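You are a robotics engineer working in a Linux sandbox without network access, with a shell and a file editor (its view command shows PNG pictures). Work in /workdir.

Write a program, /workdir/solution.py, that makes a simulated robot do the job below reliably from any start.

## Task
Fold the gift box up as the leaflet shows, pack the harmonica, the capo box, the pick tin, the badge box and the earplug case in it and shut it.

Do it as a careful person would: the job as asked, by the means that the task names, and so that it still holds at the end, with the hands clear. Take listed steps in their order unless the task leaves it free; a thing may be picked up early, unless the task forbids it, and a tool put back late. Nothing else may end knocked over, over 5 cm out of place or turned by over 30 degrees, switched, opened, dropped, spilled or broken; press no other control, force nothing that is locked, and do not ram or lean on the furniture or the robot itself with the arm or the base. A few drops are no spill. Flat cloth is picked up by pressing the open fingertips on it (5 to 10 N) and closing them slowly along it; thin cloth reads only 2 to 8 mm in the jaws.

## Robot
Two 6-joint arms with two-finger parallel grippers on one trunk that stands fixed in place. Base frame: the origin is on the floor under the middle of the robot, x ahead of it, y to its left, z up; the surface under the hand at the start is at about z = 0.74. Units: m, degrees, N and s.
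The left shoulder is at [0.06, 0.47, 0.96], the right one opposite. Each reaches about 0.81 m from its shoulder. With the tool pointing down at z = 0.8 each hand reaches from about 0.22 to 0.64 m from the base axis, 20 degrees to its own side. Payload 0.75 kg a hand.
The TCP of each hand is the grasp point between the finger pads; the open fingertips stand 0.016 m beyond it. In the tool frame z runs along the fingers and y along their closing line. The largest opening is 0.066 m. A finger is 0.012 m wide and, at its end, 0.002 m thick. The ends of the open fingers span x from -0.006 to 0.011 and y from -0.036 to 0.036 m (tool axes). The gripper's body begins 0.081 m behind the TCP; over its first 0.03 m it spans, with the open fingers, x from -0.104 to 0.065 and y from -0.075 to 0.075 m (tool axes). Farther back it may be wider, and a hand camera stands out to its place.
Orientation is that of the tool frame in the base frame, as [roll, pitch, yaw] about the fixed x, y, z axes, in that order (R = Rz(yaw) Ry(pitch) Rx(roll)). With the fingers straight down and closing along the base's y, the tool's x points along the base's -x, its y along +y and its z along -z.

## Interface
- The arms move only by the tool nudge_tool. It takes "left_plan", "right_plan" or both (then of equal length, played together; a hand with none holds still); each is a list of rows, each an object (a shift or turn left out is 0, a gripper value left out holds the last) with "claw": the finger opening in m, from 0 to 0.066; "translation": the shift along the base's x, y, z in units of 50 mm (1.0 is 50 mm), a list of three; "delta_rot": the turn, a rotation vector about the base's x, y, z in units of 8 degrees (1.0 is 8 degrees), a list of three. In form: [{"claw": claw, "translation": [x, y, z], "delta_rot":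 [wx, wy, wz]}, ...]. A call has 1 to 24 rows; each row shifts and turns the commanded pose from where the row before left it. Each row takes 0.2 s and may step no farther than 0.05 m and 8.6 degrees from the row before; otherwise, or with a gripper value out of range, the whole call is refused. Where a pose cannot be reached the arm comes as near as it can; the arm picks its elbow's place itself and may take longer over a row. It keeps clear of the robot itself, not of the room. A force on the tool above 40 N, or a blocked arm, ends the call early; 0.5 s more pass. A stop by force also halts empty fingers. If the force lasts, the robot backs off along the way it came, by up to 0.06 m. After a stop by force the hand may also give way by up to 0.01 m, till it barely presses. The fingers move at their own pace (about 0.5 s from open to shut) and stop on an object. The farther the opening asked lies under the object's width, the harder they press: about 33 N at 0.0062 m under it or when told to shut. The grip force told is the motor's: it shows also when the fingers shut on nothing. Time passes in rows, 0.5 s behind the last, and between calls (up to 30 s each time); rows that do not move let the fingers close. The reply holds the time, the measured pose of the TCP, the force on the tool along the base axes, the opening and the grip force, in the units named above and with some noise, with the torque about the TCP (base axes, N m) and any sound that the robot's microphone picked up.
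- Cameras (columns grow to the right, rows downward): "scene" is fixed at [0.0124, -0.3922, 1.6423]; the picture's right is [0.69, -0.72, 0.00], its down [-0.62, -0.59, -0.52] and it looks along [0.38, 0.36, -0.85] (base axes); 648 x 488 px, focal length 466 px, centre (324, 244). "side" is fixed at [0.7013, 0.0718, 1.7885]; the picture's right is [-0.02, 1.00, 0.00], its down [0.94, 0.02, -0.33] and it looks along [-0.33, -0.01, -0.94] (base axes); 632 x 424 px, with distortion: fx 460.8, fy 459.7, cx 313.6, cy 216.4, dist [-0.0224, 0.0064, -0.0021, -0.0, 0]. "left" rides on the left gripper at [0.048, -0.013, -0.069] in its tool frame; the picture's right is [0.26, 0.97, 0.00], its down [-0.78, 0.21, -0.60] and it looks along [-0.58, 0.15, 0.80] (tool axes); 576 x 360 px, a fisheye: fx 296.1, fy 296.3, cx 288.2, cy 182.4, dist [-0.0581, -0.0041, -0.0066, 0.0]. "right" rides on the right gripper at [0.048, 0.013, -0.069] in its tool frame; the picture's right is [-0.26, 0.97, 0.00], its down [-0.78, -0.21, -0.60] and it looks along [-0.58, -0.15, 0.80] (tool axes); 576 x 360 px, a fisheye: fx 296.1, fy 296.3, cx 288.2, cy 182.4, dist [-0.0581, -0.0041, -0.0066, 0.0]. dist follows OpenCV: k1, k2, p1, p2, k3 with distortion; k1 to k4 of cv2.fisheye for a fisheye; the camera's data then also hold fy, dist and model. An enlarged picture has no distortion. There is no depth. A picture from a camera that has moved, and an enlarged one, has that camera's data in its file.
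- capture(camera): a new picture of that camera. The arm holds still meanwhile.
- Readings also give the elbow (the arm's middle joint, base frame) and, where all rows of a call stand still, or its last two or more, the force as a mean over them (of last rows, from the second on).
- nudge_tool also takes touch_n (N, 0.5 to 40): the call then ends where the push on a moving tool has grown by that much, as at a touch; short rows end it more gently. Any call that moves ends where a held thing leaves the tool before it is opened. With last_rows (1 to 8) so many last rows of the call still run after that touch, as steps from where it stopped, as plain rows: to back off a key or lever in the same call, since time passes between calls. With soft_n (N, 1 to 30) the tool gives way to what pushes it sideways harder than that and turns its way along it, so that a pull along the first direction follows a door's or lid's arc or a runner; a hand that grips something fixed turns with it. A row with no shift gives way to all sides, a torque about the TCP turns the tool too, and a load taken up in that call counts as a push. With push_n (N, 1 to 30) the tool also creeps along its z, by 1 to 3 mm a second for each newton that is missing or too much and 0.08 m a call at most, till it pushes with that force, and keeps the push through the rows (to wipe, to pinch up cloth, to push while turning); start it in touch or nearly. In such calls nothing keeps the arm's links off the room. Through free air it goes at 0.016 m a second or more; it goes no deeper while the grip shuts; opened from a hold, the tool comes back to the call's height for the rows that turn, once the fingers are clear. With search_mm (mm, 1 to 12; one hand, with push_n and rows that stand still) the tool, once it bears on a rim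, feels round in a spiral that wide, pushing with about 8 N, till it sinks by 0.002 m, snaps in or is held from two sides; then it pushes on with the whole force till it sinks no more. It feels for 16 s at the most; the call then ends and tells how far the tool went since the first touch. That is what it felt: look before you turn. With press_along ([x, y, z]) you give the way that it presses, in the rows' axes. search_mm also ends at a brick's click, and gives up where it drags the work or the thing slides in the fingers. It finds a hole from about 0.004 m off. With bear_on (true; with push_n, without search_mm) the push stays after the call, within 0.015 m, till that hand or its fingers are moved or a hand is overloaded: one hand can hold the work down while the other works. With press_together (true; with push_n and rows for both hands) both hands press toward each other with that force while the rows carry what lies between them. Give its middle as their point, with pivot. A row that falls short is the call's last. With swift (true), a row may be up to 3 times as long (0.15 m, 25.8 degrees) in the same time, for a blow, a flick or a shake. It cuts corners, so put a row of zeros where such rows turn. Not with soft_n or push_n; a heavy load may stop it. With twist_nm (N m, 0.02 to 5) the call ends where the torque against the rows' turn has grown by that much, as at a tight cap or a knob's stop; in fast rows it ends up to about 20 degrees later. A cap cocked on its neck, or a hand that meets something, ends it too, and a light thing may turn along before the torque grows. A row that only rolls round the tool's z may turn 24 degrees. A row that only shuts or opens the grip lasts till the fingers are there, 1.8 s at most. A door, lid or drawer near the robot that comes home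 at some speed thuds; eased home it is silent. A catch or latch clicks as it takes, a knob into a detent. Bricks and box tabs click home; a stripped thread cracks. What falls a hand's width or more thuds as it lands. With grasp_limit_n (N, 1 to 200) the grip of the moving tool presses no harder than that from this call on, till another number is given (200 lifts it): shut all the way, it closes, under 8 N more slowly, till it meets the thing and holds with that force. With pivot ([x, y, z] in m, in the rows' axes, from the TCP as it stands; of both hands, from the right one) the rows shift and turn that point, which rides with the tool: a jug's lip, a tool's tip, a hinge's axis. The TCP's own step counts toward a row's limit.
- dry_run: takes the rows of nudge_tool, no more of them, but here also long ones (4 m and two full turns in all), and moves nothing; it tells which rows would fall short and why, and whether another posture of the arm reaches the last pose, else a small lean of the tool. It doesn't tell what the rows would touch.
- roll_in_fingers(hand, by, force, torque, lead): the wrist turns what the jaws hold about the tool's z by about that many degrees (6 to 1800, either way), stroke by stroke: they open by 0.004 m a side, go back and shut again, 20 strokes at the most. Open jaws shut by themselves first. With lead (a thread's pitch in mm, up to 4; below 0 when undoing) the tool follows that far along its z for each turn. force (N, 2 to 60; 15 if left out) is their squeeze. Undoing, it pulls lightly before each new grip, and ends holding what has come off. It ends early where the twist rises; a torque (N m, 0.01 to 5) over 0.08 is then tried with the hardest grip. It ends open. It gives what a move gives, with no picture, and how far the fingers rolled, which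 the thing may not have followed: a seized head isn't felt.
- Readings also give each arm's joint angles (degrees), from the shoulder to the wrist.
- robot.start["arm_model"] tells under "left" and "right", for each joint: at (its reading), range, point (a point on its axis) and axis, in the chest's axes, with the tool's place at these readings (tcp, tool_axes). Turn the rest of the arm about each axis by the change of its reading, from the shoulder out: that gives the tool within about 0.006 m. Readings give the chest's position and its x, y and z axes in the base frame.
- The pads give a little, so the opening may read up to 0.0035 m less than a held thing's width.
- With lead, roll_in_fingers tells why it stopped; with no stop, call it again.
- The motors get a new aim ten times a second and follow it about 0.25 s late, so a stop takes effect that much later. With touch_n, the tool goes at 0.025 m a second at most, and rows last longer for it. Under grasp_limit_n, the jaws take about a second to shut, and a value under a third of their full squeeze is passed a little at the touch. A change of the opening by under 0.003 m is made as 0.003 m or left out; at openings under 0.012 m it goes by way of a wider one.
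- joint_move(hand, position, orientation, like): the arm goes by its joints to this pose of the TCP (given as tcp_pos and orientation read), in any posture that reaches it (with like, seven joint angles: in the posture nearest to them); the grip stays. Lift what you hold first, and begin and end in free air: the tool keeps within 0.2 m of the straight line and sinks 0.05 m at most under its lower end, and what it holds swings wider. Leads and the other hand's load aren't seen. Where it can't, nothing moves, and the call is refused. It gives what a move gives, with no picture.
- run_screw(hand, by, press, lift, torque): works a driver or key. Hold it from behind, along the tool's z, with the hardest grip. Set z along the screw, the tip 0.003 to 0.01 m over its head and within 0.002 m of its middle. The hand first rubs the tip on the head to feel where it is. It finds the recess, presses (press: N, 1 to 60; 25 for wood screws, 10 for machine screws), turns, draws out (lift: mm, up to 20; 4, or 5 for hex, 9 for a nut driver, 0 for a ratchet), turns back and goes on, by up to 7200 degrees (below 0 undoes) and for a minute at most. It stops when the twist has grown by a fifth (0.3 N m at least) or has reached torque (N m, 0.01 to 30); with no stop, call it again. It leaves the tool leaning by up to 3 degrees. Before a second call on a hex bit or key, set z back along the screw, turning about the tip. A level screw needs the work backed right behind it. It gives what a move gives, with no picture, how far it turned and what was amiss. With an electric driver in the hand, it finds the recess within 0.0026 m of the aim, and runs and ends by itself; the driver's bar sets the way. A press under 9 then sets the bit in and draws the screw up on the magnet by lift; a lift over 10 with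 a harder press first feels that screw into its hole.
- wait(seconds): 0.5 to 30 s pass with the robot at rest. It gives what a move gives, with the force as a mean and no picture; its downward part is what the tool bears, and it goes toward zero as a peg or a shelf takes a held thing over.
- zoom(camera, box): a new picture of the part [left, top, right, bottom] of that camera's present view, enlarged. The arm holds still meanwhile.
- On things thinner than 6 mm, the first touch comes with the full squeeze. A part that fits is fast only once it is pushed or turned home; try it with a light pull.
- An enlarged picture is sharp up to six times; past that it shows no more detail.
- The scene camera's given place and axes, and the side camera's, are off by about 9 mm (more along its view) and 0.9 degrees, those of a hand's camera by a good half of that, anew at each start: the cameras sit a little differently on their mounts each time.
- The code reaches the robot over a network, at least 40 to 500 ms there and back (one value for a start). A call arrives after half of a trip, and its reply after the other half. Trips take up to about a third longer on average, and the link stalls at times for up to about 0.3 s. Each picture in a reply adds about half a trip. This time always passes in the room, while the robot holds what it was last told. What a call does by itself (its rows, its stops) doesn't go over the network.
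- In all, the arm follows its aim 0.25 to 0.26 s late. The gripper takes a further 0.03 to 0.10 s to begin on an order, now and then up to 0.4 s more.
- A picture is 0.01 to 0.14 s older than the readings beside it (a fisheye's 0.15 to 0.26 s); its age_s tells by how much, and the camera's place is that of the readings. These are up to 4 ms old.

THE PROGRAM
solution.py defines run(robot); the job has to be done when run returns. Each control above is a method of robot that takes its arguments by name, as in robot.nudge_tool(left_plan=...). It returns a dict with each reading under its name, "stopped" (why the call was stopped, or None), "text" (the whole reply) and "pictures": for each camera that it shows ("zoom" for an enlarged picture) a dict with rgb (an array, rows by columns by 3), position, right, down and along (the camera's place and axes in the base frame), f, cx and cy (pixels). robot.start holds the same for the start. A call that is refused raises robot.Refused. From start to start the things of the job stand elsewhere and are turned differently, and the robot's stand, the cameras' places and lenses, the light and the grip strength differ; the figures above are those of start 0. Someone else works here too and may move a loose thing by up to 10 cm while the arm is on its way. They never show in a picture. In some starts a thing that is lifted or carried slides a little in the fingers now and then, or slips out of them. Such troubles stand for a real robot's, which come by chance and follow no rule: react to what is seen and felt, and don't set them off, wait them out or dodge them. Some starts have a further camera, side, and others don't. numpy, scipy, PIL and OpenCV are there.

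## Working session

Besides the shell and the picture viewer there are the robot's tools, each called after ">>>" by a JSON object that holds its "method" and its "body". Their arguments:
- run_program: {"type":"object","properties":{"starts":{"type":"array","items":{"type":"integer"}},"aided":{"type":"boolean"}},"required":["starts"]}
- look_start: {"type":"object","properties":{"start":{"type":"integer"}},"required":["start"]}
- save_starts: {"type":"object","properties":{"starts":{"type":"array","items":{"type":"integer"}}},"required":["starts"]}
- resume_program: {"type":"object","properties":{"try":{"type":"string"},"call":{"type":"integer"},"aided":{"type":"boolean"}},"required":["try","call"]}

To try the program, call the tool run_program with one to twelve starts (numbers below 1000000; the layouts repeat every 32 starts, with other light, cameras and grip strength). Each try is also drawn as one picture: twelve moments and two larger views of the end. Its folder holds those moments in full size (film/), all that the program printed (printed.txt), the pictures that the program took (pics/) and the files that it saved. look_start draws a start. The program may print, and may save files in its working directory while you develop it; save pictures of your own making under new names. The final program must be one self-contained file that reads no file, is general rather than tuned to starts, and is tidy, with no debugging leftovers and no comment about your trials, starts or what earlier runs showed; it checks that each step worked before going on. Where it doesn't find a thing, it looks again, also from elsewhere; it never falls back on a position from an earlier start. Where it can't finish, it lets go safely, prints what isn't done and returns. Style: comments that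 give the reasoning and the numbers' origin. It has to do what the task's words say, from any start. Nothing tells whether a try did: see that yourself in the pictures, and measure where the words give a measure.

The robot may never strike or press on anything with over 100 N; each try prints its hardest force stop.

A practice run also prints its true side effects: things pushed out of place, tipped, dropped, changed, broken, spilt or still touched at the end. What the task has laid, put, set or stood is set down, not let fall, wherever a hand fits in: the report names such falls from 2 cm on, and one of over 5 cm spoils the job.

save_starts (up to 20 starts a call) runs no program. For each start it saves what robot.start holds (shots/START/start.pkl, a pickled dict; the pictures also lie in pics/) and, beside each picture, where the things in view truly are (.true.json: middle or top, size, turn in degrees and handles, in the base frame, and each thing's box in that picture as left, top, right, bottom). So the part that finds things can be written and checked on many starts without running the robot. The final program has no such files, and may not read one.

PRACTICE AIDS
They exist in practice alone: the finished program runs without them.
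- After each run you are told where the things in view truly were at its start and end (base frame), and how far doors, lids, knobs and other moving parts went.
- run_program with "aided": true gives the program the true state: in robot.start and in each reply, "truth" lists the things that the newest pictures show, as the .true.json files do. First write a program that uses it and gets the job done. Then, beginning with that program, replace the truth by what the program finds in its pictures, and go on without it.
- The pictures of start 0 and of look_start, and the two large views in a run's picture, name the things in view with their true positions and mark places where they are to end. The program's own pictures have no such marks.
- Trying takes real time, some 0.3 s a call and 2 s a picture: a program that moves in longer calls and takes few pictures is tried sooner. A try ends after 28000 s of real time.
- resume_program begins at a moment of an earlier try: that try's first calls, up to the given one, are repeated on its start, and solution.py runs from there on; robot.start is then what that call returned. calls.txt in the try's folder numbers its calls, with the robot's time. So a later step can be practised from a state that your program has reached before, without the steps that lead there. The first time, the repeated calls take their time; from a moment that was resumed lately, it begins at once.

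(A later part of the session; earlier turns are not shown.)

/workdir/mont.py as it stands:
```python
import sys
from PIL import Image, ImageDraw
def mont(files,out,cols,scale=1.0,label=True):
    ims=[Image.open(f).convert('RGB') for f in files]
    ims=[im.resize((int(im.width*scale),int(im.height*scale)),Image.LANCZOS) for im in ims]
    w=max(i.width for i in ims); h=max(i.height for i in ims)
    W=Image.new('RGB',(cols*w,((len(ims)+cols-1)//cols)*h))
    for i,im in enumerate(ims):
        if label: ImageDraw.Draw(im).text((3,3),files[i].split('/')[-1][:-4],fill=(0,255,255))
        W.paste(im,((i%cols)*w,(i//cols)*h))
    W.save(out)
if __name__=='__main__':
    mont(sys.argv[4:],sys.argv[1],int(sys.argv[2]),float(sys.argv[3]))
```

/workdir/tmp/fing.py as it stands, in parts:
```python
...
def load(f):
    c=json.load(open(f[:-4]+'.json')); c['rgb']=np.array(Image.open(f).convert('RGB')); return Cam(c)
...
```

```bash
cd /workdir; cat dev/motion.py dev/calib.py; python3 -c "
import json
d=json.load(open('shots/23/pics/000_scene.true.json'))
print(json.dumps(d)[:3500])"; ls shots/23/pics; cat tmp/lay.py
```

```text
import pickle
np.set_printoptions(precision=2,suppress=True,linewidth=200)
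LOG=[]; STATES={}; MOCK=False
DOWN=np.diag([-1.,1,-1]); TIP=0.016
QLO=np.array([-170,-100,4,-170,-100,-170.]); QHI=np.array([170,67,175,170,121,170.])
SAG=np.array([0,0.17,0.08,0.9,0.5,0]); PLAY=np.array([0.21,1.1,0.54,0.12,0.37,0.26])
GIVE=np.array([0.33,0.17,0.17,0.7,0.7,3.0])
class Trouble(Exception): pass
def tool(az,tilt,spin=0):
    return rv([0,0,az])@rv([0,-tilt,0])@DOWN@rv([0,0,spin])
def blend(A,B,t): return pose(A[:3,3]*(1-t)+B[:3,3]*t,rv(rvec(B[:3,:3]@A[:3,:3].T)*t)@A[:3,:3])
def apart(A,B): return np.linalg.norm(A[:3,3]-B[:3,3]),np.linalg.norm(rvec(B[:3,:3]@A[:3,:3].T))
class Arm:
    def __init__(s,h,r):
        s.h=h; s.zero=np.zeros(6); s.tool=pose([0,0,TIP]); s.read(r)
        s.qc=s.q-SAG*gravity(h,s.q); s.cmd=fk(h,s.qc); s.aim=s.q.copy(); s.way=np.zeros(6)
        s.lag=np.stack([np.zeros(6),SAG,-PLAY],1); s.cov=np.array([np.diag([.3,.3*g,.3*f])**2 for g,f in zip(SAG,PLAY)]); s.residue=(np.zeros(6),)*3; s.force=np.zeros(3); s.point=np.zeros(3)
        s.mount=inv(s.now())@Cam(r['pictures'][h]).T if h in r['pictures'] else None
    def read(s,r):
        h=s.h; j=np.delete(r[h+'_joint angles'],2); s.H=pose(r[h+'_tcp_pos'],rpy(r[h+'_orientation']))
        q=ik(h,s.H,j); s.q=j if q is None or abs(q-j).max()>0.6 else q
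        s.gap=r[h+'_finger_gap']; s.F=np.array(r[h+'_contact_force']); s.M=np.array(r.get(h+'_torque',[0,0,0]))
    def resync(s): s.cmd=s.H; s.qc=s.q.copy(); s.aim=s.q.copy(); s.force=np.zeros(3)
    def at(s,q): return fk(s.h,q+s.zero)@s.tool
    def now(s): return s.at(s.q)
    def goal(s): return s.at(s.aim)
    def joints(s,T,near=None):
        q=ik(s.h,T@inv(s.tool),None if near is None else near+s.zero)
        if q is None: return None
        q=q-s.zero
        return q if (q>QLO).all() and (q<QHI).all() else None
    def line(s,goals,step=0.03,turn=7):
        Q=[]; T=s.goal(); q=s.aim
        for G in goals:
            d,a=apart(T,G); n=max(1,int(np.ceil(max(d/step,a/turn)-1e-6)))
            for i in range(n):
                q=s.joints(blend(T,G,(i+1)/n),q)
                if q is None: raise Trouble(f'{s.h} hand cannot reach {G[:3,3]}')
                Q.append(q)
            T=G
        return Q
    def swing(s,G,step=0.04):
        q=s.joints(G)
        if q is None: raise Trouble(f'{s.h} hand cannot reach {G[:3,3]}')
        P=[s.at(s.aim+(q-s.aim)*t) for t in np.linspace(0,1,9)]
        n=int(np.ceil(8*max(max(apart(a,b)[0]/step,apart(a,b)[1]/7.5) for a,b in zip(P,P[1:]))+1e-6)); n=max(n,int(abs(q-s.aim).max()/12)+1)
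        return [s.aim+(q-s.aim)*(i+1)/n for i in range(n)]
    def feats(s,q): return np.stack([np.ones(6),gravity(s.h,q),s.way],1)
    def order(s,q,f):
        s.way=np.clip(s.way+(q-s.aim)/0.12,-1,1); s.aim=q
        if f[2]<-5: s.way[1]=1
        _,ax,pt=fk(s.h,q,True); load=(ax*np.cross(app(s.at(q),s.point)-pt,f)).sum(1)
        left,way,where=s.residue; near=np.exp(-((q-where)[:3]**2).sum()/15**2-((q-where)[3:]**2).sum()/50**2)
        return q-(s.lag*s.feats(q)).sum(1)-left*near*np.clip(way*s.way,0,1)+GIVE*load
    def learn(s):
        X=s.feats(s.q); e=s.q-s.qc-(s.lag*X).sum(1)
        for j in range(6):
            s.cov[j][0,0]+=0.01**2
            k=s.cov[j]@X[j]/(X[j]@s.cov[j]@X[j]+0.25**2); s.lag[j]+=k*e[j]; s.cov[j]-=np.outer(k,X[j]@s.cov[j])
        s.residue=s.q-s.qc-(s.lag*X).sum(1),s.way.copy(),s.q.copy()
class Rig:
    def __init__(s,robot):
        s.robot=robot; s.n=0; s.last=robot.start; s.arm={h:Arm(h,robot.start) for h in ('left','right')}
        s.L,s.R=s.arm['left'],s.arm['right']; s.truth={}; s.note(robot.start)
    def mark(s):
        b=s.__dict__.get('box'); STATES[s.n]=pickle.dumps(dict(n=s.n,arms={h:a.__dict__ for h,a in s.arm.items()},truth=s.truth,T=b and b.T,ang=b and b.ang,more=s.__dict__.get('more',{})))
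    def note(s,r):
        for t in r.get('truth',[]): s.truth[t['name']]=dict(t,n=s.n)
    def call(s,name,**kw):
        r=getattr(s.robot,name)(**kw); s.n+=1; s.note(r)
        if 'left_tcp_pos' in r:
            s.last=r
            for a in s.arm.values(): a.read(r)
        odd=[l for l in r['text'].split('\n') if l and not l.startswith(('left_','right_','time','chest','taken','left joints','right joints')) and 'times; it has' not in l]
        odd=[l[:110] for l in odd if 'stops so far' not in l]
        if odd: print(s.n,'!!',odd)
        s.clicks=s.__dict__.get('clicks',0)+sum(l.count('click') for l in odd if l.startswith('heard'))
        LOG.append((s.n,name,{h:(a.q,a.qc,a.aim,a.way,a.F,a.gap,a.now(),a.M,r.get('time')) for h,a in s.arm.items()},r.get('truth')))
        if r.get('stopped'):
            held={a:(a.aim,a.force) for a in s.arm.values() if a.force.any() and f'({a.h} hand)' not in r['stopped'] and a.h+'_plan' not in kw}
            for a in s.arm.values(): a.resync()
            if held: s.play({a:[q]*3 for a,(q,f) in held.items()},free=False,force={a:f for a,(q,f) in held.items()})
        return r
    def play(s,paths,claw={},free=True,force={},**kw):
        s.mark(); n=max(len(Q) for Q in paths.values()); plans={a:[] for a in paths}
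        for i in range(n):
            nxt={}
            for a,Q in paths.items():
                t=(i+1)*len(Q)/n; k=int(np.ceil(t-1e-9))-1
                if i==0: a.first=a.aim; a.f0=a.force; a.force=np.array(force.get(a,a.force),float)
                prev=Q[k-1] if k else a.first
                a.qc=a.order(prev+(Q[k]-prev)*(t-k),a.f0+(a.force-a.f0)*(i+1)/n); nxt[a]=fk(a.h,a.qc)
            m=int(np.ceil(max(max(apart(a.cmd,T)[0]/0.049,apart(a.cmd,T)[1]/8.4,1e-3) for a,T in nxt.items())))
            for a,T in nxt.items():
                row={'translation':((T-a.cmd)[:3,3]/0.05/m).tolist(),'delta_rot':(rvec(T[:3,:3]@a.cmd[:3,:3].T)/8/m).tolist()}
                c=claw.get(a)
                if c is not None: row['claw']=float(c[i] if np.ndim(c) else c)
                plans[a]+=[row]*m; a.cmd=T
        n=len(next(iter(plans.values())))
        for i in range(0,n,24):
            r=s.call('nudge_tool',**{a.h+'_plan':p[i:i+24] for a,p in plans.items()},**kw)
            if r['stopped'] or 'out of reach' in r['text']:
                for a in paths: a.resync()
                raise Trouble(r['stopped'] or 'out of reach')
        if free:
            for a in paths:
                if not a.force.any(): a.learn()
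        return r
    def line(s,a,*goals,step=0.03,turn=7,claw=None,free=True,force=None,**kw): return s.play({a:a.line(goals,step,turn)},{a:claw},free,{} if force is None else {a:force},**kw)
    def push(s,a,f,rows=3): return s.play({a:[a.aim]*rows},free=False,force={a:f})
    def swing(s,a,G,claw=None): return s.play({a:a.swing(G)},{a:claw})
    def settle(s,a,tol=0.0015,tries=2):
        for i in range(tries):
            if apart(a.now(),a.goal())[0]<tol: break
            e=a.aim-a.q; a.way=np.where(abs(e)>0.15,np.sign(e),a.way); s.play({a:[a.aim]})
    def claw(s,a,w,limit=200): s.mark(); return s.call('nudge_tool',**{a.h+'_plan':[{'claw':w}]},grasp_limit_n=limit)
    def snap(s,name): return Cam(s.call('capture',camera=name)['pictures'][name])
    def zoom(s,name,box): return Cam(s.call('zoom',camera=name,box=[int(v) for v in box])['pictures']['zoom'])
    def show(s,a,tag=''):
        T=a.now(); print(s.n,tag,a.h,'tip',T[:3,3]*1e3,'err',(T-a.goal())[:3,3]*1e3,'dq',a.q-a.aim,'F',a.F,'gap',a.gap)
SGN={'left':1,'right':-1}
def park(a): return pose([0.27,0.40*SGN[a.h],0.98],tool(-18*SGN[a.h],0))
def azim(a,p): return np.degrees(np.arctan2(p[1]-SH[a.h][1],p[0]-SH[a.h][0]))
def box_from_truth(g):
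    t=g.truth['gift box']; return Box(pose([*t['centre'][:2],TABLE],rv([0,0,t['yaw']])))
def calibration(g,box):
    shots=[]; pics={a:[] for a in g.arm.values()}
    g.play({a:a.swing(park(a)) for a in pics},{a:0.066 for a in pics})
    for a in pics:
        s=SGN[a.h]; mid=box.at(0,65)
        for dx,dy,z,lean,side,spin in ((-0.03,0.22,0.93,0,0,0),(-0.05,0.10,0.86,10,0,-70),(0.03,0.12,0.82,15,0,80),(-0.02,0.10,0.82,15,25,20),(-0.08,0.04,0.82,15,-25,-20),(-0.12,0.16,0.80,-8,0,10),(0.0,0.08,0.86,25,0,-120)):
            p=np.r_[mid[:2]+[dx,dy*s],z]; az=azim(a,p)
            for more in range(0,40,5):
                T=pose(p,rv([0,0,az])@rv([side*s,0,0])@tool(0,lean+more,spin*s))
                if a.joints(T) is not None: break
            g.swing(a,T); g.call('wait',seconds=0.5); cam=g.snap(a.h); pics[a].append(cam)
            a.given=inv(a.H)@cam.T
            f=camera_from_blank(cam,box,cam.T)
            if f: print(a.h,more,f[3],round(f[4],2),np.sqrt(np.diag(f[2])[:3])*1e3,(f[0]-cam.T)[:3,3]*1e3)
            if f and f[3]>50 and f[4]>0.8: shots.append((a,a.q,f[0],f[1],f[2]))
        g.swing(a,park(a))
    B,m,e,x=calibrate(shots,box,list(pics)); print(x[:4],x[4:15],x[15:]); print((e*([1e3]*3+[1]*3)).std(0))
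    box.T=B
    for a in pics:
        M,x,good=camera_from_fingers(pics[a],a.gap,pose([-0.004,0,-TIP])@a.given); print('fingers',x*([1e3]*3+[1]*3),good)
        a.zero=m[a][0]; a.mount=M; a.tool=m[a][1]@inv(M); print(a.tool[:3,3]*1e3,rvec(a.tool[:3,:3]))
    print('box',B[:3,3]*1e3,rvec(B[:3,:3]))
def checkpoint(g,name,**more):
    pickle.dump(dict(n=g.n,arms={h:a.__dict__ for h,a in g.arm.items()},truth=g.truth,**more),open(f'{name}.pkl','wb')); print('checkpoint',name,g.n)
def restore(robot,path,n=None):
    d=pickle.load(open(path,'rb'))
    if n is not None: d=pickle.loads(d[n])
    g=Rig(robot); g.box=Box(d['T'],d.get('ang')); g.more=d.get('more',{}); g.n=d['n']; g.truth=d['truth']
    g.cams={c:Cam(p) for c,p in pickle.load(open('/workdir/shots/%d/start.pkl'%(int(path.split('start')[1].split('/')[0])),'rb'))['pictures'].items()}
    for h,a in g.arm.items():
        a.__dict__.update(d['arms'][h])
        if type(robot).__name__=='Mock': robot.n0=g.n; robot.gap[h]=a.gap; robot.cmd[h]=a.cmd; robot.q[h]=a.q; robot.s[h]=a.q-SAG*gravity(h,a.q)
    return g,d
def angles(g): return {n[9:].replace('right ','+').replace('left ','-'):t['now'] for n,t in g.truth.items() if 'now' in t and t['n']==g.n}
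def peek(g,p,size=0.3,name='scene'):
    cam=Cam(g.robot.start['pictures'][name]) if not hasattr(g,'cams') else g.cams[name]
    u=cam.project(p); r=max(size/2/np.linalg.norm(p-cam.T[:3,3])*cam.f[0],40); h,w=cam.rgb.shape[:2]
    u=np.clip(u,[r,r*.7],[w-r,h-r*.7]); return g.zoom(name,[u[0]-r,u[1]-r*.7,u[0]+r,u[1]+r*.7])
def axes(z,y):
    z=np.array(z,float); z/=np.linalg.norm(z); y=np.array(y,float); y-=z*(y@z); y/=np.linalg.norm(y); return np.array([np.cross(y,z),y,z]).T
def put(p,R,at=(0,0,0)): return pose(np.asarray(p)-R@np.array(at),R)
def rep(g,a,tag):
    b=g.truth['gift box']; T=a.now()
    print(g.n,tag,'err',((T-a.goal())[:3,3]*1e3).round(1),b['centre'],b['yaw'],' '.join(f'{k}:{v:.0f}' for k,v in angles(g).items() if abs(v)>0.5))

def view(g,a):
    g.mark(); g.call('wait',seconds=0.5); a.force.any() or a.learn(); cam=g.snap(a.h); return cam,a.now()@a.mount
def relocate(g,box,*arms,names=(),**kw):
    if MOCK: return [view(g,a) for a in arms]
    b,x,sd,good,n=refit(box,[view(g,a) for a in arms],names,anchor=arms[0].now()[:3,3],**kw); t=g.truth.get('gift box')
    print(g.n,'relocate',x[:3].round(1),'sd',sd[:3].round(1),good,n,'off truth',(b.T[:2,3]*1e3-np.array(t['centre'][:2])*1e3).round(1),round(np.degrees(np.arctan2(-b.T[0,1],b.T[1,1]))-t['yaw'],1),{k:round(b.ang[k]) for k in names})
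    if good>25: box.T=b.T; box.ang=b.ang
def session(robot,run_,n,body):
    g,d=restore(robot,f'/workdir/runs/{run_}/'+('states.pkl' if isinstance(n,int) else n+'.pkl'),n if isinstance(n,int) else None); j=Job(g,g.box)
    try: body(g,j,g.box,j.front,j.rear)
    except Trouble as e: print('TROUBLE',e)
    finally: g.mark(); print('last call',g.n); pickle.dump(LOG,open('log.pkl','wb')); pickle.dump(STATES,open('states.pkl','wb'))
def sync(g):
    t=g.truth['gift box']; g.box.T=pose([t['centre'][0]+0.0025,t['centre'][1]-0.0033,g.box.T[2,3]],rv([0,0,t['yaw']]))
{"time_s": 0.0, "things": [{"name": "gift box", "centre": [0.388, -0.06, 0.741], "size": [0.193, 0.153, 0.003], "yaw": -4.0, "tilt": 0, "foot_top_z": [0.74, 0.743], "box": [329, 230, 393, 294]}, {"name": "harmonica", "centre": [0.428, -0.369, 0.75], "size": [0.102, 0.027, 0.02], "yaw": -20.0, "tilt": 0, "foot_top_z": [0.74, 0.76], "box": [399, 189, 423, 214]}, {"name": "gift box inside", "top": [0.388, -0.059, 0.743], "size": [0.166, 0.116], "yaw": -4.0}, {"name": "capo box", "centre": [0.598, -0.346, 0.75], "size": [0.082, 0.036, 0.02], "yaw": 98.0, "tilt": 0, "foot_top_z": [0.74, 0.76]}, {"name": "pick tin", "centre": [0.325, -0.477, 0.749], "size": [0.056, 0.04, 0.018], "yaw": 149.0, "tilt": 0, "foot_top_z": [0.74, 0.758], "box": [450, 194, 468, 210]}, {"name": "badge box", "centre": [0.291, 0.298, 0.749], "size": [0.072, 0.034, 0.018], "yaw": 172.0, "tilt": 0, "foot_top_z": [0.74, 0.758], "box": [261, 336, 277, 363]}, {"name": "earplug case", "centre": [0.473, 0.441, 0.75], "size": [0.042, 0.042, 0.02], "yaw": -24.0, "tilt": 0, "foot_top_z": [0.74, 0.76], "box": [176, 331, 194, 349]}, {"name": "gift box inner wall", "centre": [0.375, -0.222, 0.741], "handles": [[0.374, -0.24, 0.741]], "moves": "turns", "axis": [-1.0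, 0.07, 0.0], "pivot": [0.377, -0.196, 0.741], "now": -0.0, "shut_open": [90.0, 0.0], "box": [363, 215, 419, 257]}, {"name": "gift box wall top", "centre": [0.378, -0.193, 0.741], "moves": "turns", "axis": [-1.0, 0.07, 0.0], "pivot": [0.378, -0.19, 0.741], "now": -0.0, "shut_open": [90.0, 0.0], "box": [362, 222, 407, 258]}, {"name": "gift box front wall", "centre": [0.38, -0.163, 0.741], "moves": "turns", "axis": [-1.0, 0.07, 0.0], "pivot": [0.382, -0.137, 0.741], "now": -0.0, "shut_open": [90.0, 0.0], "box": [348, 222, 406, 267]}, {"name": "gift box right front ear", "centre": [0.503, -0.172, 0.741], "handles": [[0.497, -0.194, 0.741]], "moves": "turns", "axis": [-1.0, 0.07, 0.0], "pivot": [0.506, -0.143, 0.741], "now": -0.0, "shut_open": [90.0, 0.0], "box": [342, 214, 361, 230]}, {"name": "gift box left front ear", "centre": [0.257, -0.153, 0.741], "handles": [[0.266, -0.177, 0.741]], "moves": "turns", "axis": [-1.0, 0.07, 0.0], "pivot": [0.259, -0.124, 0.741], "now": -0.0, "shut_open": [90.0, 0.0], "box": [392, 259, 417, 278]}, {"name": "gift box left back ear", "centre": [0.273, 0.051, 0.741], "handles": [[0.285, 0.073, 0.741]], "moves": "turns", "axis": [1.0, -0.07, 0.0], "pivot": [0.27, 0.022, 0.741], "now": 0.0, "shut_open": [90.0, 0.0], "box": [336, 294, 364, 314]}, {"name": "gift box left lid wing", "centre": [0.291, 0.152, 0.741], "handles": [[0.275, 0.166, 0.741]], "moves": "turns", "axis": [0.07, 1.0, 0.0], "pivot": [0.311, 0.147, 0.741], "now": 0.0, "shut_open": [90.0, 0.0], "box": [302, 304, 335, 336]}, {"name": "gift box left side", "centre": [0.265, -0.051, 0.741], "moves": "turns", "axis": [0.07, 1.0, 0.0], "pivot": [0.291, -0.053, 0.741], "now": 0.0, "shut_open": [90.0, 0.0], "box": [352, 268, 405, 305]}, {"name": "gift box back wall", "centre": [0.395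, 0.043, 0.741], "moves": "turns", "axis": [1.0, -0.07, 0.0], "pivot": [0.393, 0.016, 0.741], "now": -0.0, "shut_open": [90.0, 0.0], "box": [319, 273, 351, 304]}]}
000_left.json
000_left.png
000_left.true.json
000_right.json
000_right.png
000_right.true.json
000_scene.json
000_scene.png
000_scene.true.json
000_side.json
000_side.png
000_side.true.json
import glob,json,numpy as np,cv2
exec(open('dev/geom.py').read())
def things(n):
    T={}
    for f in glob.glob(f'shots/{n}/pics/*.true.json'):
        for t in json.load(open(f))['things']: T[t['name']]=t
    return T
if __name__=='__main__':
  S=0.3; W=int(1200*S); H=int(620*S); im=np.full((H*8,W*4,3),255,np.uint8)
  for n in range(32):
    T=things(n); o=np.array([(n%4)*W,(n//4)*H])
    px=lambda P:(np.c_[(600-P[:,1]*1e3)*S,(780-P[:,0]*1e3)*S]+o).astype(np.int32)
    b=T['gift box']
    for M,col in ((pose([*b['centre'][:2],0],rv([0,0,b['yaw']])),(60,60,220)),(pose([0.39,-0.02,0]),None)):
        for k,p in PANELS.items():
            P=px(app(M,np.c_[np.array(p[3])/1e3,np.zeros(len(p[3]))]))
            cv2.fillPoly(im,[P],col) if col else cv2.polylines(im,[P],True,(0,0,0))
    for k,col in (('harmonica',(120,120,120)),('capo box',(0,160,0)),('pick tin',(0,200,220)),('badge box',(220,60,0)),('earplug case',(0,120,255))):
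        if k not in T: print(n,'no',k); continue
        t=T[k]; l,w=t['size'][:2]; cv2.fillPoly(im,[px(app(pose([*t['centre'][:2],0],rv([0,0,t['yaw']])),np.array([[l,w,0],[l,-w,0],[-l,-w,0],[-l,w,0]])/2))],col)
    cv2.putText(im,str(n),tuple(o+[5,20]),0,0.6,(0,0,0),2); cv2.rectangle(im,tuple(o),tuple(o+[W,H]),(200,200,200))
  cv2.imwrite('tmp/a.png',im); print({k:v for k,v in T.items() if k in('harmonica','earplug case')})
```

View /workdir/start0/pics/000_side.png

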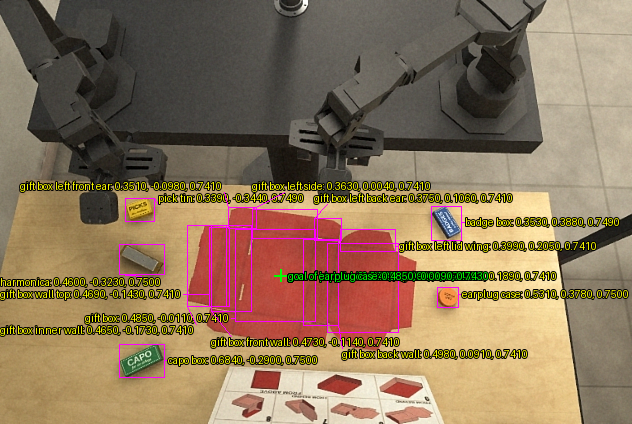

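```bash
cd /workdir; ls runs/001_start23/pics runs/002*/pics | head -40; ls tmp | head -60; cat runs/001_start23/calls.txt | head -20
```

```text
a.png
b.png
c.pkl
cal23.pkl
calfit.py
col.py
col2.py
d.pkl
f00.png
f01.png
f02.png
f03.png
f04.png
f05.png
f06.png
f07.png
f08.png
f09.png
f10.png
f11.png
f12.png
f13.png
f14.png
f15.png
f16.png
f17.png
f18.png
f19.png
f20.png
f21.png
fing.py
fit.py
fitk.py
flatfit.py
la.py
lag.py
lag2.py
lay.py
lb.py
lf.py
lg.py
log.pkl
m.png
m_scene.png
m_side.png
overbend.py
rect.png
rect.py
s1.py
slots.py
states.pkl
tb.py
ti.py
top.pyls: cannot access 'runs/001_start23/pics': No such file or directory
ls: cannot access 'runs/002*/pics': No such file or directory
cat: runs/001_start23/calls.txt: No such file or directory
```

```bash
cd /workdir; python3 tmp/lay.py >/dev/null; cat runs/044_start23/printed.txt | head -70; cat runs/046_start23/printed.txt | head -30; cat runs/058_start23/printed.txt | head
```

```text
189 relocate [3.3 0.6 0.2] sd [1.1 0.8 0.3] 231 243 off truth [ 2.8 -3.6] -0.1 {'side-': 92, 'side+': 96, 'inner': 31, 'front ear-': -22, 'front ear+': -43}
192 ear gripped [-2 -1 -5] gap 2.0 [0.395, -0.062, 0.742] -5.0 inner wall:30 -front ear:-15 -back ear:-22 -side:88 +back ear:-43
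194 ear over [1 1 0] gap 2.8 [0.395, -0.064, 0.742] -4.0 -front ear:143 -back ear:-22 -side:79 +back ear:-43 +side:96
196 ear back [ 0 -1 -1] gap 12.0 [0.395, -0.064, 0.742] -4.0 inner wall:30 -front ear:84 -back ear:-22 -side:86 +back ear:-43
198 ear free [ 1 -2 -1] gap 30.0 [0.395, -0.064, 0.742] -4.0 inner wall:30 -front ear:83 -back ear:-22 -side:86 +back ear:-43
201 ear gripped [ 2 -2  0] gap 2.0 [0.395, -0.064, 0.742] -4.0 inner wall:30 +front ear:-14 -back ear:-22 +back ear:-43 +side:88
203 ear over [0 1 0] gap 2.0 [0.395, -0.064, 0.741] -4.0 inner wall:30 +front ear:145 -back ear:-22 +back ear:-43 +side:86
205 ear back [ 0  1 -1] gap 12.0 [0.395, -0.064, 0.741] -4.0 inner wall:30 +front ear:84 -back ear:-22 +back ear:-43 +side:92
207 ear free [ 1 -1 -2] gap 30.0 [0.395, -0.064, 0.741] -4.0 inner wall:30 +front ear:84 -back ear:-22 +back ear:-43 +side:92
215 relocate [-2.6  2.   1.4] sd [1.3 0.8 0.2] 161 181 off truth [ 2.9 -3.7] 0.3 {'inner': 31}
219 roll [35. 11. 55. 33.] 45 0 [ 1 -2 -1] gap 0.0 [0.393, -0.06, 0.741] -3.0 inner wall:59 wall top:11 front wall:32 +front ear:85 -front ear:83 -side:86 +back ear:-43 +side:90
220 roll (35, 11, 55, 33) 45 66 [0 1 0] gap 65.6 [0.393, -0.06, 0.741] -3.0 inner wall:53 wall top:9 front wall:39 +front ear:86 -front ear:83 -side:86 +back ear:-43 +side:89
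221 roll [50. 12. 57. 33.] 45 63 [ 1 -1 -1] gap 65.8 [0.393, -0.06, 0.741] -3.0 inner wall:52 wall top:9 front wall:55 +front ear:87 -front ear:84 -side:85 +back ear:-43 +side:89
222 roll [64. 13. 60. 33.] 45 53 [2 0 0] gap 55.6 [0.393, -0.06, 0.741] -3.0 inner wall:50 wall top:8 front wall:73 +front ear:88 -front ear:87 -side:85 +back ear:-43 +side:89
223 roll [74. 15. 65. 33.] 45 48 [2 1 1] gap 50.0 [0.393, -0.06, 0.741] -3.0 inner wall:53 wall top:9 front wall:84 +front ear:89 -front ear:89 -side:85 +back ear:-43 +side:89
224 roll [80. 20. 72. 33.] 45 45 [2 1 2] gap 47.4 [0.393, -0.06, 0.741] -3.0 inner wall:61 wall top:12 front wall:90 +front ear:90 -front ear:91 -side:85 +back ear:-43 +side:89
225 roll [83. 26. 82. 34.] 37 46 [4 2 6] gap 47.2 [0.393, -0.06, 0.741] -3.0 inner wall:78 wall top:14 front wall:90 +front ear:90 -front ear:91 -side:85 +back ear:-43 +side:89
226 roll [84. 33. 93. 36.] 22 40 [3 3 4] gap 41.2 [0.393, -0.06, 0.741] -3.0 inner wall:103 wall top:13 front wall:90 +front ear:90 -front ear:90 -side:85 +back ear:-43 +side:89
227 roll [ 85.  42. 106.  39.] 0 27 [3 3 5] gap 29.0 [0.393, -0.06, 0.741] -3.0 inner wall:127 wall top:12 front wall:90 +front ear:90 -front ear:90 -side:85 +back ear:-43 +side:89
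228 roll [ 86.  52. 118.  42.] 0 16 [3 4 8] gap 20.6 [0.393, -0.06, 0.741] -3.0 inner wall:126 wall top:31 front wall:90 +front ear:90 -front ear:90 -side:86 +back ear:-43 +side:89
229 roll [ 88.  60. 119.  42.] 0 10 [4 3 6] gap 12.8 [0.393, -0.06, 0.741] -3.0 inner wall:123 wall top:49 front wall:90 +front ear:90 -front ear:90 -side:87 +back ear:-43 +side:89
230 pinched [3 1 5] gap 9.2 [0.393, -0.06, 0.741] -3.0 inner wall:122 wall top:56 front wall:90 +front ear:90 -front ear:90 -side:88 +back ear:-43 +side:89
231 down [5 0 8] gap 9.0 [0.393, -0.06, 0.741] -3.0 inner wall:120 wall top:59 front wall:90 +front ear:90 -front ear:90 -side:88 +back ear:-43 +side:89
last call 232
244 limit 10 11.2 [-65.  -69.1  58.8] [ 2. -4. 22.] [2 2 1] gap 8.6 [0.393, -0.058, 0.741] -3.0 inner wall:117 wall top:62 front wall:90 +front ear:90 -back ear:-22 -side:88 +back ear:-43 +side:89
245 limit 6 12.3 [-65.  -69.   58.7] [ 3. -3. 22.] [2 2 1] gap 8.6 [0.393, -0.058, 0.741] -3.0 inner wall:117 wall top:63 front wall:90 +front ear:90 -back ear:-22 -side:88 +back ear:-43 +side:89
246 limit 4 11.2 [-65.  -69.   58.7] [ 3. -4. 23.] [2 2 1] gap 8.6 [0.393, -0.058, 0.741] -3.0 inner wall:116 wall top:64 front wall:90 +front ear:90 -back ear:-22 -side:88 +back ear:-43 +side:89
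247 13 [-65.  -68.6  58.4] [ 2. -4. 22.] [2 1 1] gap 12.8 [0.393, -0.058, 0.741] -3.0 inner wall:109 wall top:69 front wall:90 +front ear:90 -back ear:-22 -side:88 +back ear:-43 +side:89
248 12N [-65.  -68.5  58.3] [ 3. -3. 22.] [3 2 1] gap 10.0 [0.393, -0.059, 0.741] -3.0 inner wall:109 wall top:69 front wall:90 +front ear:90 -back ear:-22 -side:88 +back ear:-43 +side:89
249 33N [-65.1 -68.4  57.7] [ 1. -3. 23.] [2 1 1] gap 8.4 [0.393, -0.059, 0.741] -3.0 inner wall:107 wall top:74 front wall:90 +front ear:90 -back ear:-22 -side:88 +back ear:-42 +side:89
251 off [ 2 -1 -2] gap 0.0 [0.393, -0.058, 0.741] -3.0 inner wall:107 wall top:74 front wall:90 +front ear:90 -back ear:-22 -side:88 +back ear:-42 +side:89
252 open [2 1 0] gap 14.8 [0.393, -0.061, 0.742] -3.0 inner wall:111 wall top:62 front wall:90 +front ear:90 -back ear:-22 -side:88 +back ear:-42 +side:89
253 open [3 1 0] gap 65.6 [0.394, -0.062, 0.742] -3.0 inner wall:71 wall top:41 front wall:57 +front ear:87 -back ear:-22 -side:89 +back ear:-42 +side:89
254 free [ 3 -1 -2] gap 65.6 [0.394, -0.058, 0.742] -3.0 inner wall:71 wall top:41 front wall:52 +front ear:86 -back ear:-22 -side:89 +back ear:-42 +side:89
last call 255
49 pressed [-1  1  2] gap 65.6 [0.388, -0.06, 0.741] -4.0 
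50 -15 [-1 10  2] gap 64.8 [0.387, -0.065, 0.741] -4.0 
51 -30 [-2 12  2] gap 64.8 [0.385, -0.078, 0.741] -4.0 
56 pressed [3 3 2] gap 0.0 [0.383, -0.086, 0.741] -4.0 
57 -15 [-2  7  2] gap 0.0 [0.378, -0.096, 0.741] -4.0 
58 -30 [-3  8  2] gap 0.0 [0.376, -0.109, 0.741] -5.0 
last call 59
```

View /workdir/tmp/a.png

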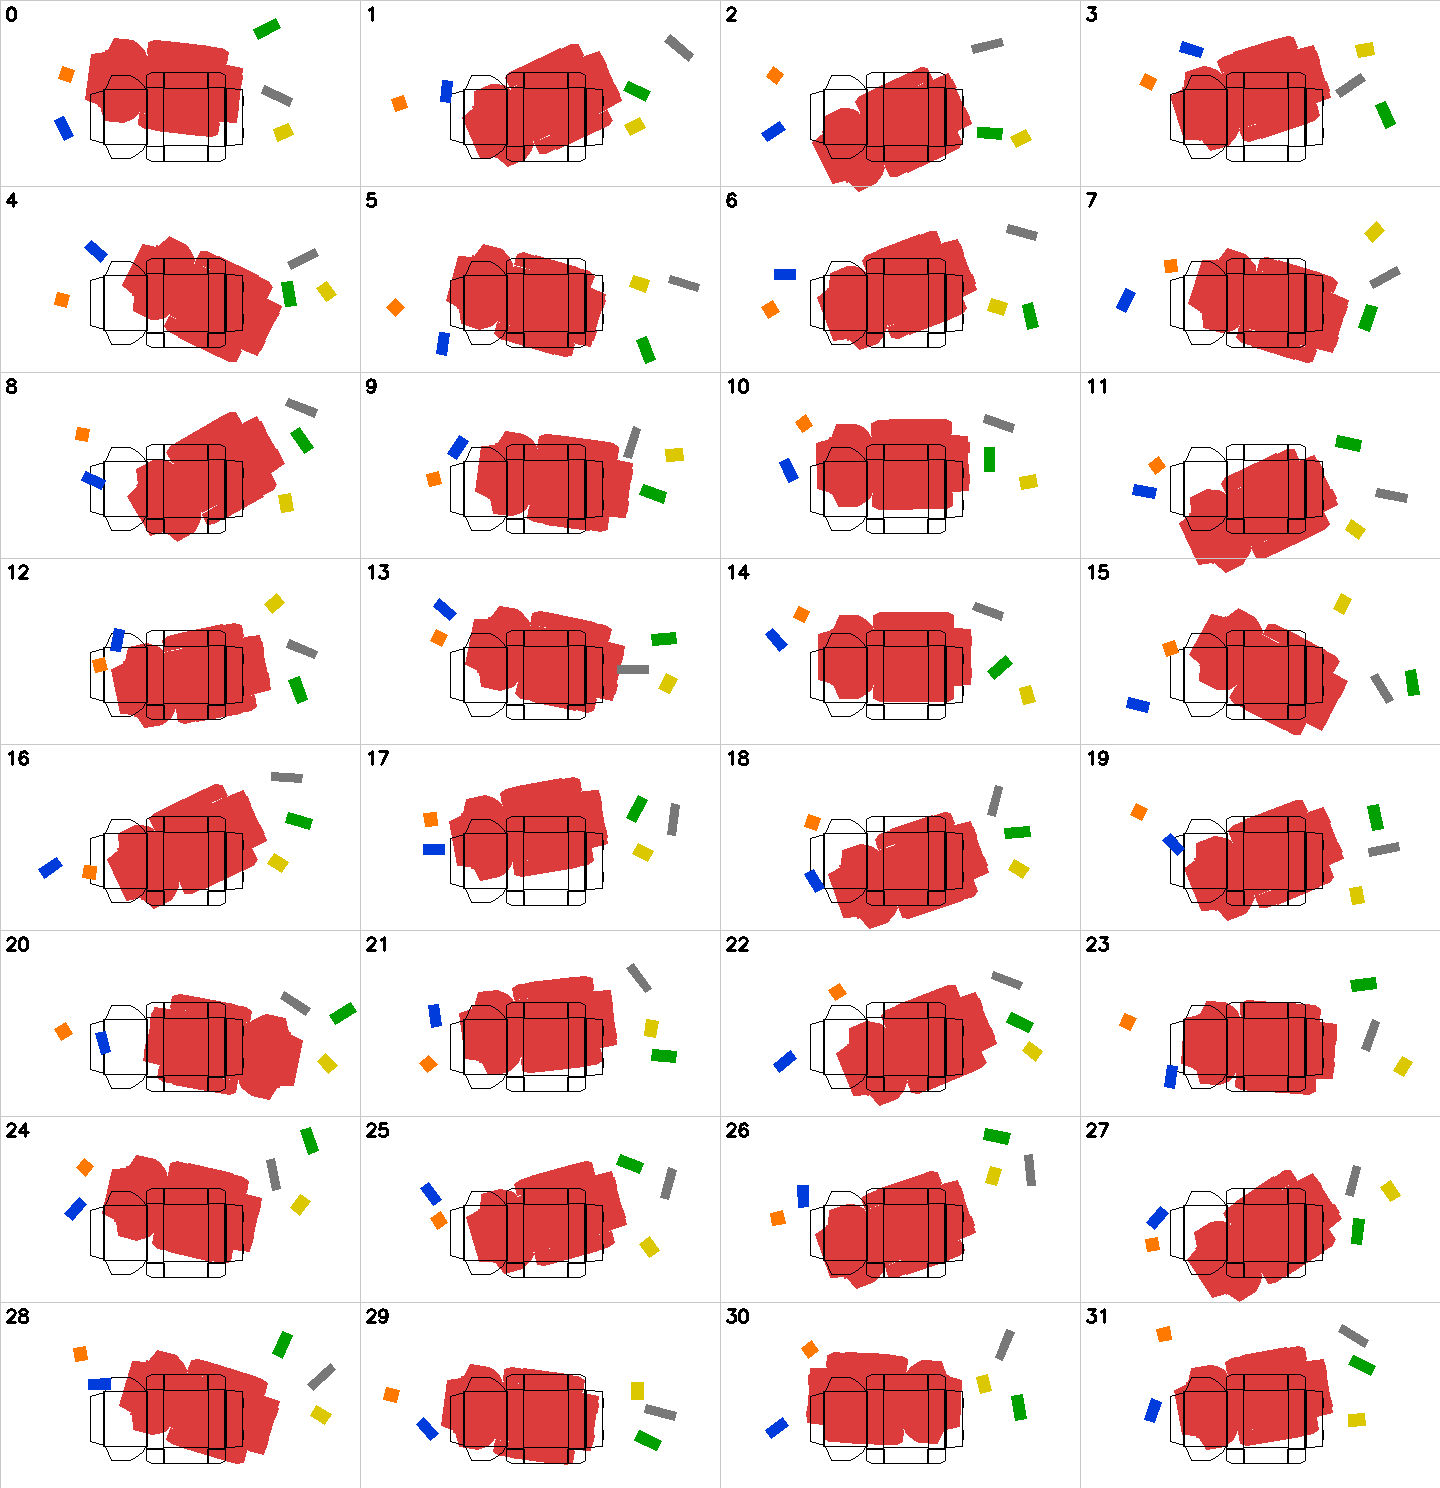

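```bash
cd /workdir; ls runs | head -8; ls runs/$(ls runs | head -1)/pics; ls runs/$(ls runs | sed -n 2p)/pics; cat dev/e1.py; cat runs/046_start23/printed.txt | head -3; cat runs/047_start23/printed.txt | head -30; cat runs/045_start23/printed.txt | head -30
```

```text
003_start9
004_start14
005_start23
006_start14
007_start14
008_start23
009_start23
010_start23
000_left.json
000_left.png
000_right.json
000_right.png
000_scene.json
000_scene.png
000_side.json
000_side.png
001_zoom.json
001_zoom.png
002_zoom.json
002_zoom.png
003_zoom.json
003_zoom.png
004_zoom.json
004_zoom.png
005_zoom.json
005_zoom.png
007_zoom.json
007_zoom.png
008_zoom.json
008_zoom.png
009_zoom.json
009_zoom.png
010_zoom.json
010_zoom.png
011_zoom.json
011_zoom.png
012_left.json
012_left.png
000_left.json
000_left.png
000_right.json
000_right.png
000_scene.json
000_scene.png
000_side.json
000_side.png
036_side.json
036_side.png
037_zoom.json
037_zoom.png
038_zoom.json
038_zoom.png
039_zoom.json
039_zoom.png
040_zoom.json
040_zoom.png
041_zoom.json
041_zoom.png
042_zoom.json
042_zoom.png
043_zoom.json
043_zoom.png
044_zoom.json
044_zoom.png
045_zoom.json
045_zoom.png
def run(robot):
    d=Dev(robot)
    d.go({'left':([0.25,0.42,1.05],DOWN),'right':([0.25,-0.42,1.05],DOWN)}); d.show('left'); d.show('right')
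    for i in range(3):
        d.go({'left':d.cmd['left']}); d.show('left','zero')
    for i in range(8):
        d.go({'left':(d.cmd['left'][0]+[0.001,0,0],None)}); d.show('left','x+1')
    for i in range(8):
        d.go({'left':(d.cmd['left'][0]+[0,0,-0.002],None)}); d.show('left','z-2')
    for i in range(8):
        d.go({'left':(d.cmd['left'][0]+[0,0.002,0],None)}); d.show('left','y+2')
    d.call('wait',seconds=3); d.show('left','wait')
    d.call('capture',camera='side')
    for x in (150,240,330):
        for y in (140,200,260,):
            d.call('zoom',camera='side',box=[x,y,x+105,y+70])
    d.save()
244 limit 10 11.2 [-65.  -69.1  58.8] [ 2. -4. 22.] [2 2 1] gap 8.6 [0.393, -0.058, 0.741] -3.0 inner wall:117 wall top:62 front wall:90 +front ear:90 -back ear:-22 -side:88 +back ear:-43 +side:89
245 limit 6 12.3 [-65.  -69.   58.7] [ 3. -3. 22.] [2 2 1] gap 8.6 [0.393, -0.058, 0.741] -3.0 inner wall:117 wall top:63 front wall:90 +front ear:90 -back ear:-22 -side:88 +back ear:-43 +side:89
246 limit 4 11.2 [-65.  -69.   58.7] [ 3. -4. 23.] [2 2 1] gap 8.6 [0.393, -0.058, 0.741] -3.0 inner wall:116 wall top:64 front wall:90 +front ear:90 -back ear:-22 -side:88 +back ear:-43 +side:89
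250 !! ['heard: click, click']
250 13 [-65.1 -67.8  57.2] [ 2. -4. 24.] [3 1 0] gap 13.4 [0.393, -0.059, 0.741] -3.0 inner wall:99 wall top:80 front wall:90 -front ear:90 -back ear:-22 -side:89 +back ear:-42 +side:89
251 w [-65.2 -67.8  57.1] [ 2. -5. 22.] [3 1 0] gap 13.4 [0.393, -0.058, 0.741] -3.0 inner wall:99 wall top:80 front wall:90 -front ear:90 -back ear:-22 -side:89 +back ear:-42 +side:89
252 push 32 [-65.2 -67.6  57. ] [ 2. -8. 25.] [3 1 0] gap 13.4 [0.393, -0.058, 0.741] -3.0 inner wall:97 wall top:82 front wall:90 -front ear:90 -back ear:-22 -side:89 +back ear:-42 +side:89
253 w [-65.1 -67.2  56.4] [ 2. -5. 24.] [ 3  1 -1] gap 13.4 [0.393, -0.058, 0.741] -3.0 inner wall:94 wall top:86 front wall:90 -front ear:90 -back ear:-22 -side:89 +back ear:-42 +side:89
254 push 36 [-65.2 -66.9  56. ] [ 2. -5. 25.] [ 3  1 -1] gap 13.4 [0.393, -0.058, 0.741] -3.0 inner wall:91 wall top:89 front wall:91 -front ear:90 -back ear:-22 -side:89 +back ear:-42 +side:89
255 w [-65.2 -66.8  55.8] [ 3. -7. 25.] [ 3  0 -1] gap 13.4 [0.393, -0.058, 0.741] -3.0 inner wall:89 wall top:91 front wall:90 -front ear:90 -back ear:-22 -side:89 +back ear:-42 +side:89
256 push 40 [-65.3 -66.7  56. ] [  7. -18.  27.] [ 3  0 -1] gap 13.4 [0.393, -0.058, 0.741] -3.0 inner wall:88 wall top:92 front wall:91 -front ear:90 -back ear:-22 -side:90 +back ear:-42 +side:90
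257 w [-65.4 -66.5  55.7] [  7. -17.  27.] [ 2  0 -1] gap 13.4 [0.393, -0.058, 0.741] -3.0 inner wall:86 wall top:94 front wall:91 -front ear:90 -back ear:-22 -side:90 +back ear:-42 +side:90
258 !! ['stopped in row 3 (left hand): the force on the tool passed its limit at 40 N (the readings are from after the ']
TROUBLE stopped in row 3 (left hand): the force on the tool passed its limit at 40 N (the readings are from after the stop); the commanded pose is now the measured one
last call 258
233 leant [1 0 1] gap 8.6 [0.393, -0.06, 0.741] -3.0 inner wall:120 wall top:60 front wall:90 +front ear:90 -front ear:90 -side:88 +back ear:-43 +side:89
pinch at [  4.04 -71.29  13.41]
237 over [0 0 0] gap 0.0 [0.393, -0.058, 0.742] -3.0 inner wall:119 wall top:60 front wall:90 +front ear:90 -front ear:90 -back ear:-22 -side:88 +side:89
238 on [-1 -1  2] gap 0.0 [0.393, -0.058, 0.742] -3.0 inner wall:119 wall top:60 front wall:90 +front ear:90 -front ear:90 -back ear:-22 -side:88 +side:89
239 push 10 [ 1. -4.  9.] [-64.8 -70.2  59.5] [ 0 -2  1] gap 0.0 [0.393, -0.058, 0.742] -3.0 inner wall:119 wall top:60 front wall:90 +front ear:90 -front ear:90 -back ear:-22 -side:88 +side:89
240 push 16 [-2.  7. 14.] [-64.8 -70.1  59.4] [ 0 -2  0] gap 0.0 [0.393, -0.058, 0.741] -3.0 inner wall:119 wall top:60 front wall:90 +front ear:90 -front ear:90 -back ear:-22 -side:88 +side:89
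241 push 22 [-0.  6. 19.] [-64.9 -69.4  59.2] [ 0 -1  0] gap 0.0 [0.393, -0.058, 0.741] -3.0 inner wall:119 wall top:61 front wall:90 +front ear:90 -front ear:90 -back ear:-22 -side:88 +side:89
242 push 28 [ 2. -4. 21.] [-64.9 -69.2  59.1] [ 0 -1  0] gap 0.0 [0.393, -0.058, 0.741] -3.0 inner wall:118 wall top:62 front wall:90 +front ear:90 -front ear:90 -back ear:-22 -side:88 +side:89
245 off [ 1 -1  1] gap 0.0 [0.393, -0.058, 0.741] -3.0 inner wall:118 wall top:62 front wall:90 +front ear:90 -front ear:90 -back ear:-22 -side:88 +side:89
246 open [3 1 1] gap 29.8 [0.393, -0.068, 0.742] -3.0 inner wall:106 wall top:48 front wall:88 +front ear:90 -front ear:90 -back ear:-22 -side:88 +side:89
247 free [ 2 -1 -2] gap 30.0 [0.393, -0.074, 0.794] -4.0 inner wall:106 wall top:48 front wall:88 +front ear:90 -front ear:90 -back ear:-22 -side:88 +side:89
last call 248
```

```bash
cd /workdir; python3 mont.py tmp/m.png 2 1 runs/003_start9/pics/012_left.png runs/003_start9/pics/011_zoom.png; cat runs/003_start9/calls.txt | cut -c1-150 | head -16; ls runs/004_start14/pics | wc -l; ls pics
```

```text
1 0.1 s zoom
2 0.3 s zoom
3 0.6 s zoom
4 0.8 s zoom
5 1.1 s zoom
6 3.1 s nudge_tool
7 3.3 s zoom
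8 3.5 s zoom
9 3.8 s zoom
10 4.0 s zoom
11 4.3 s zoom
12 4.5 s capture
28
```

View /workdir/tmp/m.png

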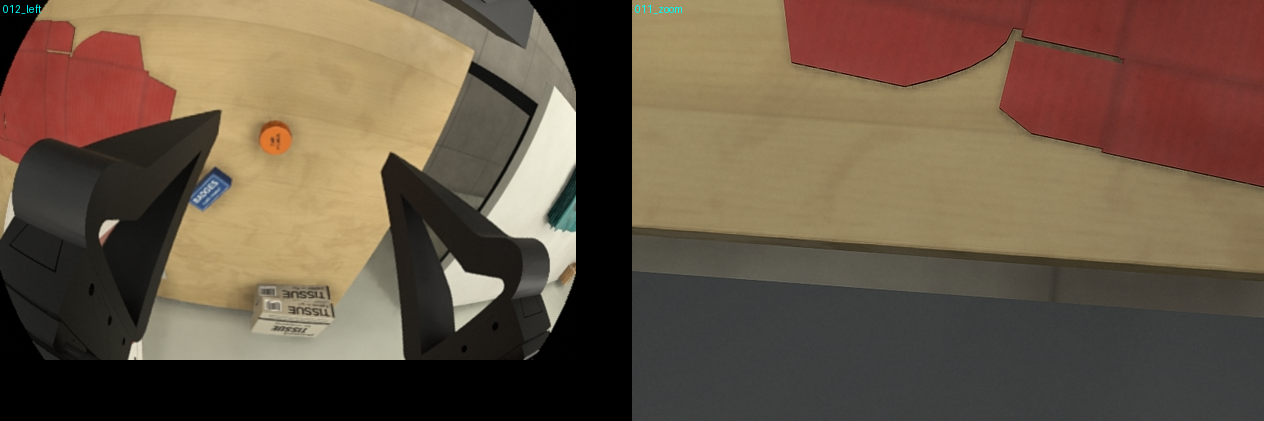

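```bash
cd /workdir; python3 mont.py tmp/m.png 2 1 runs/003_start9/pics/001_zoom.png runs/003_start9/pics/002_zoom.png
```

```text
(no output)
```

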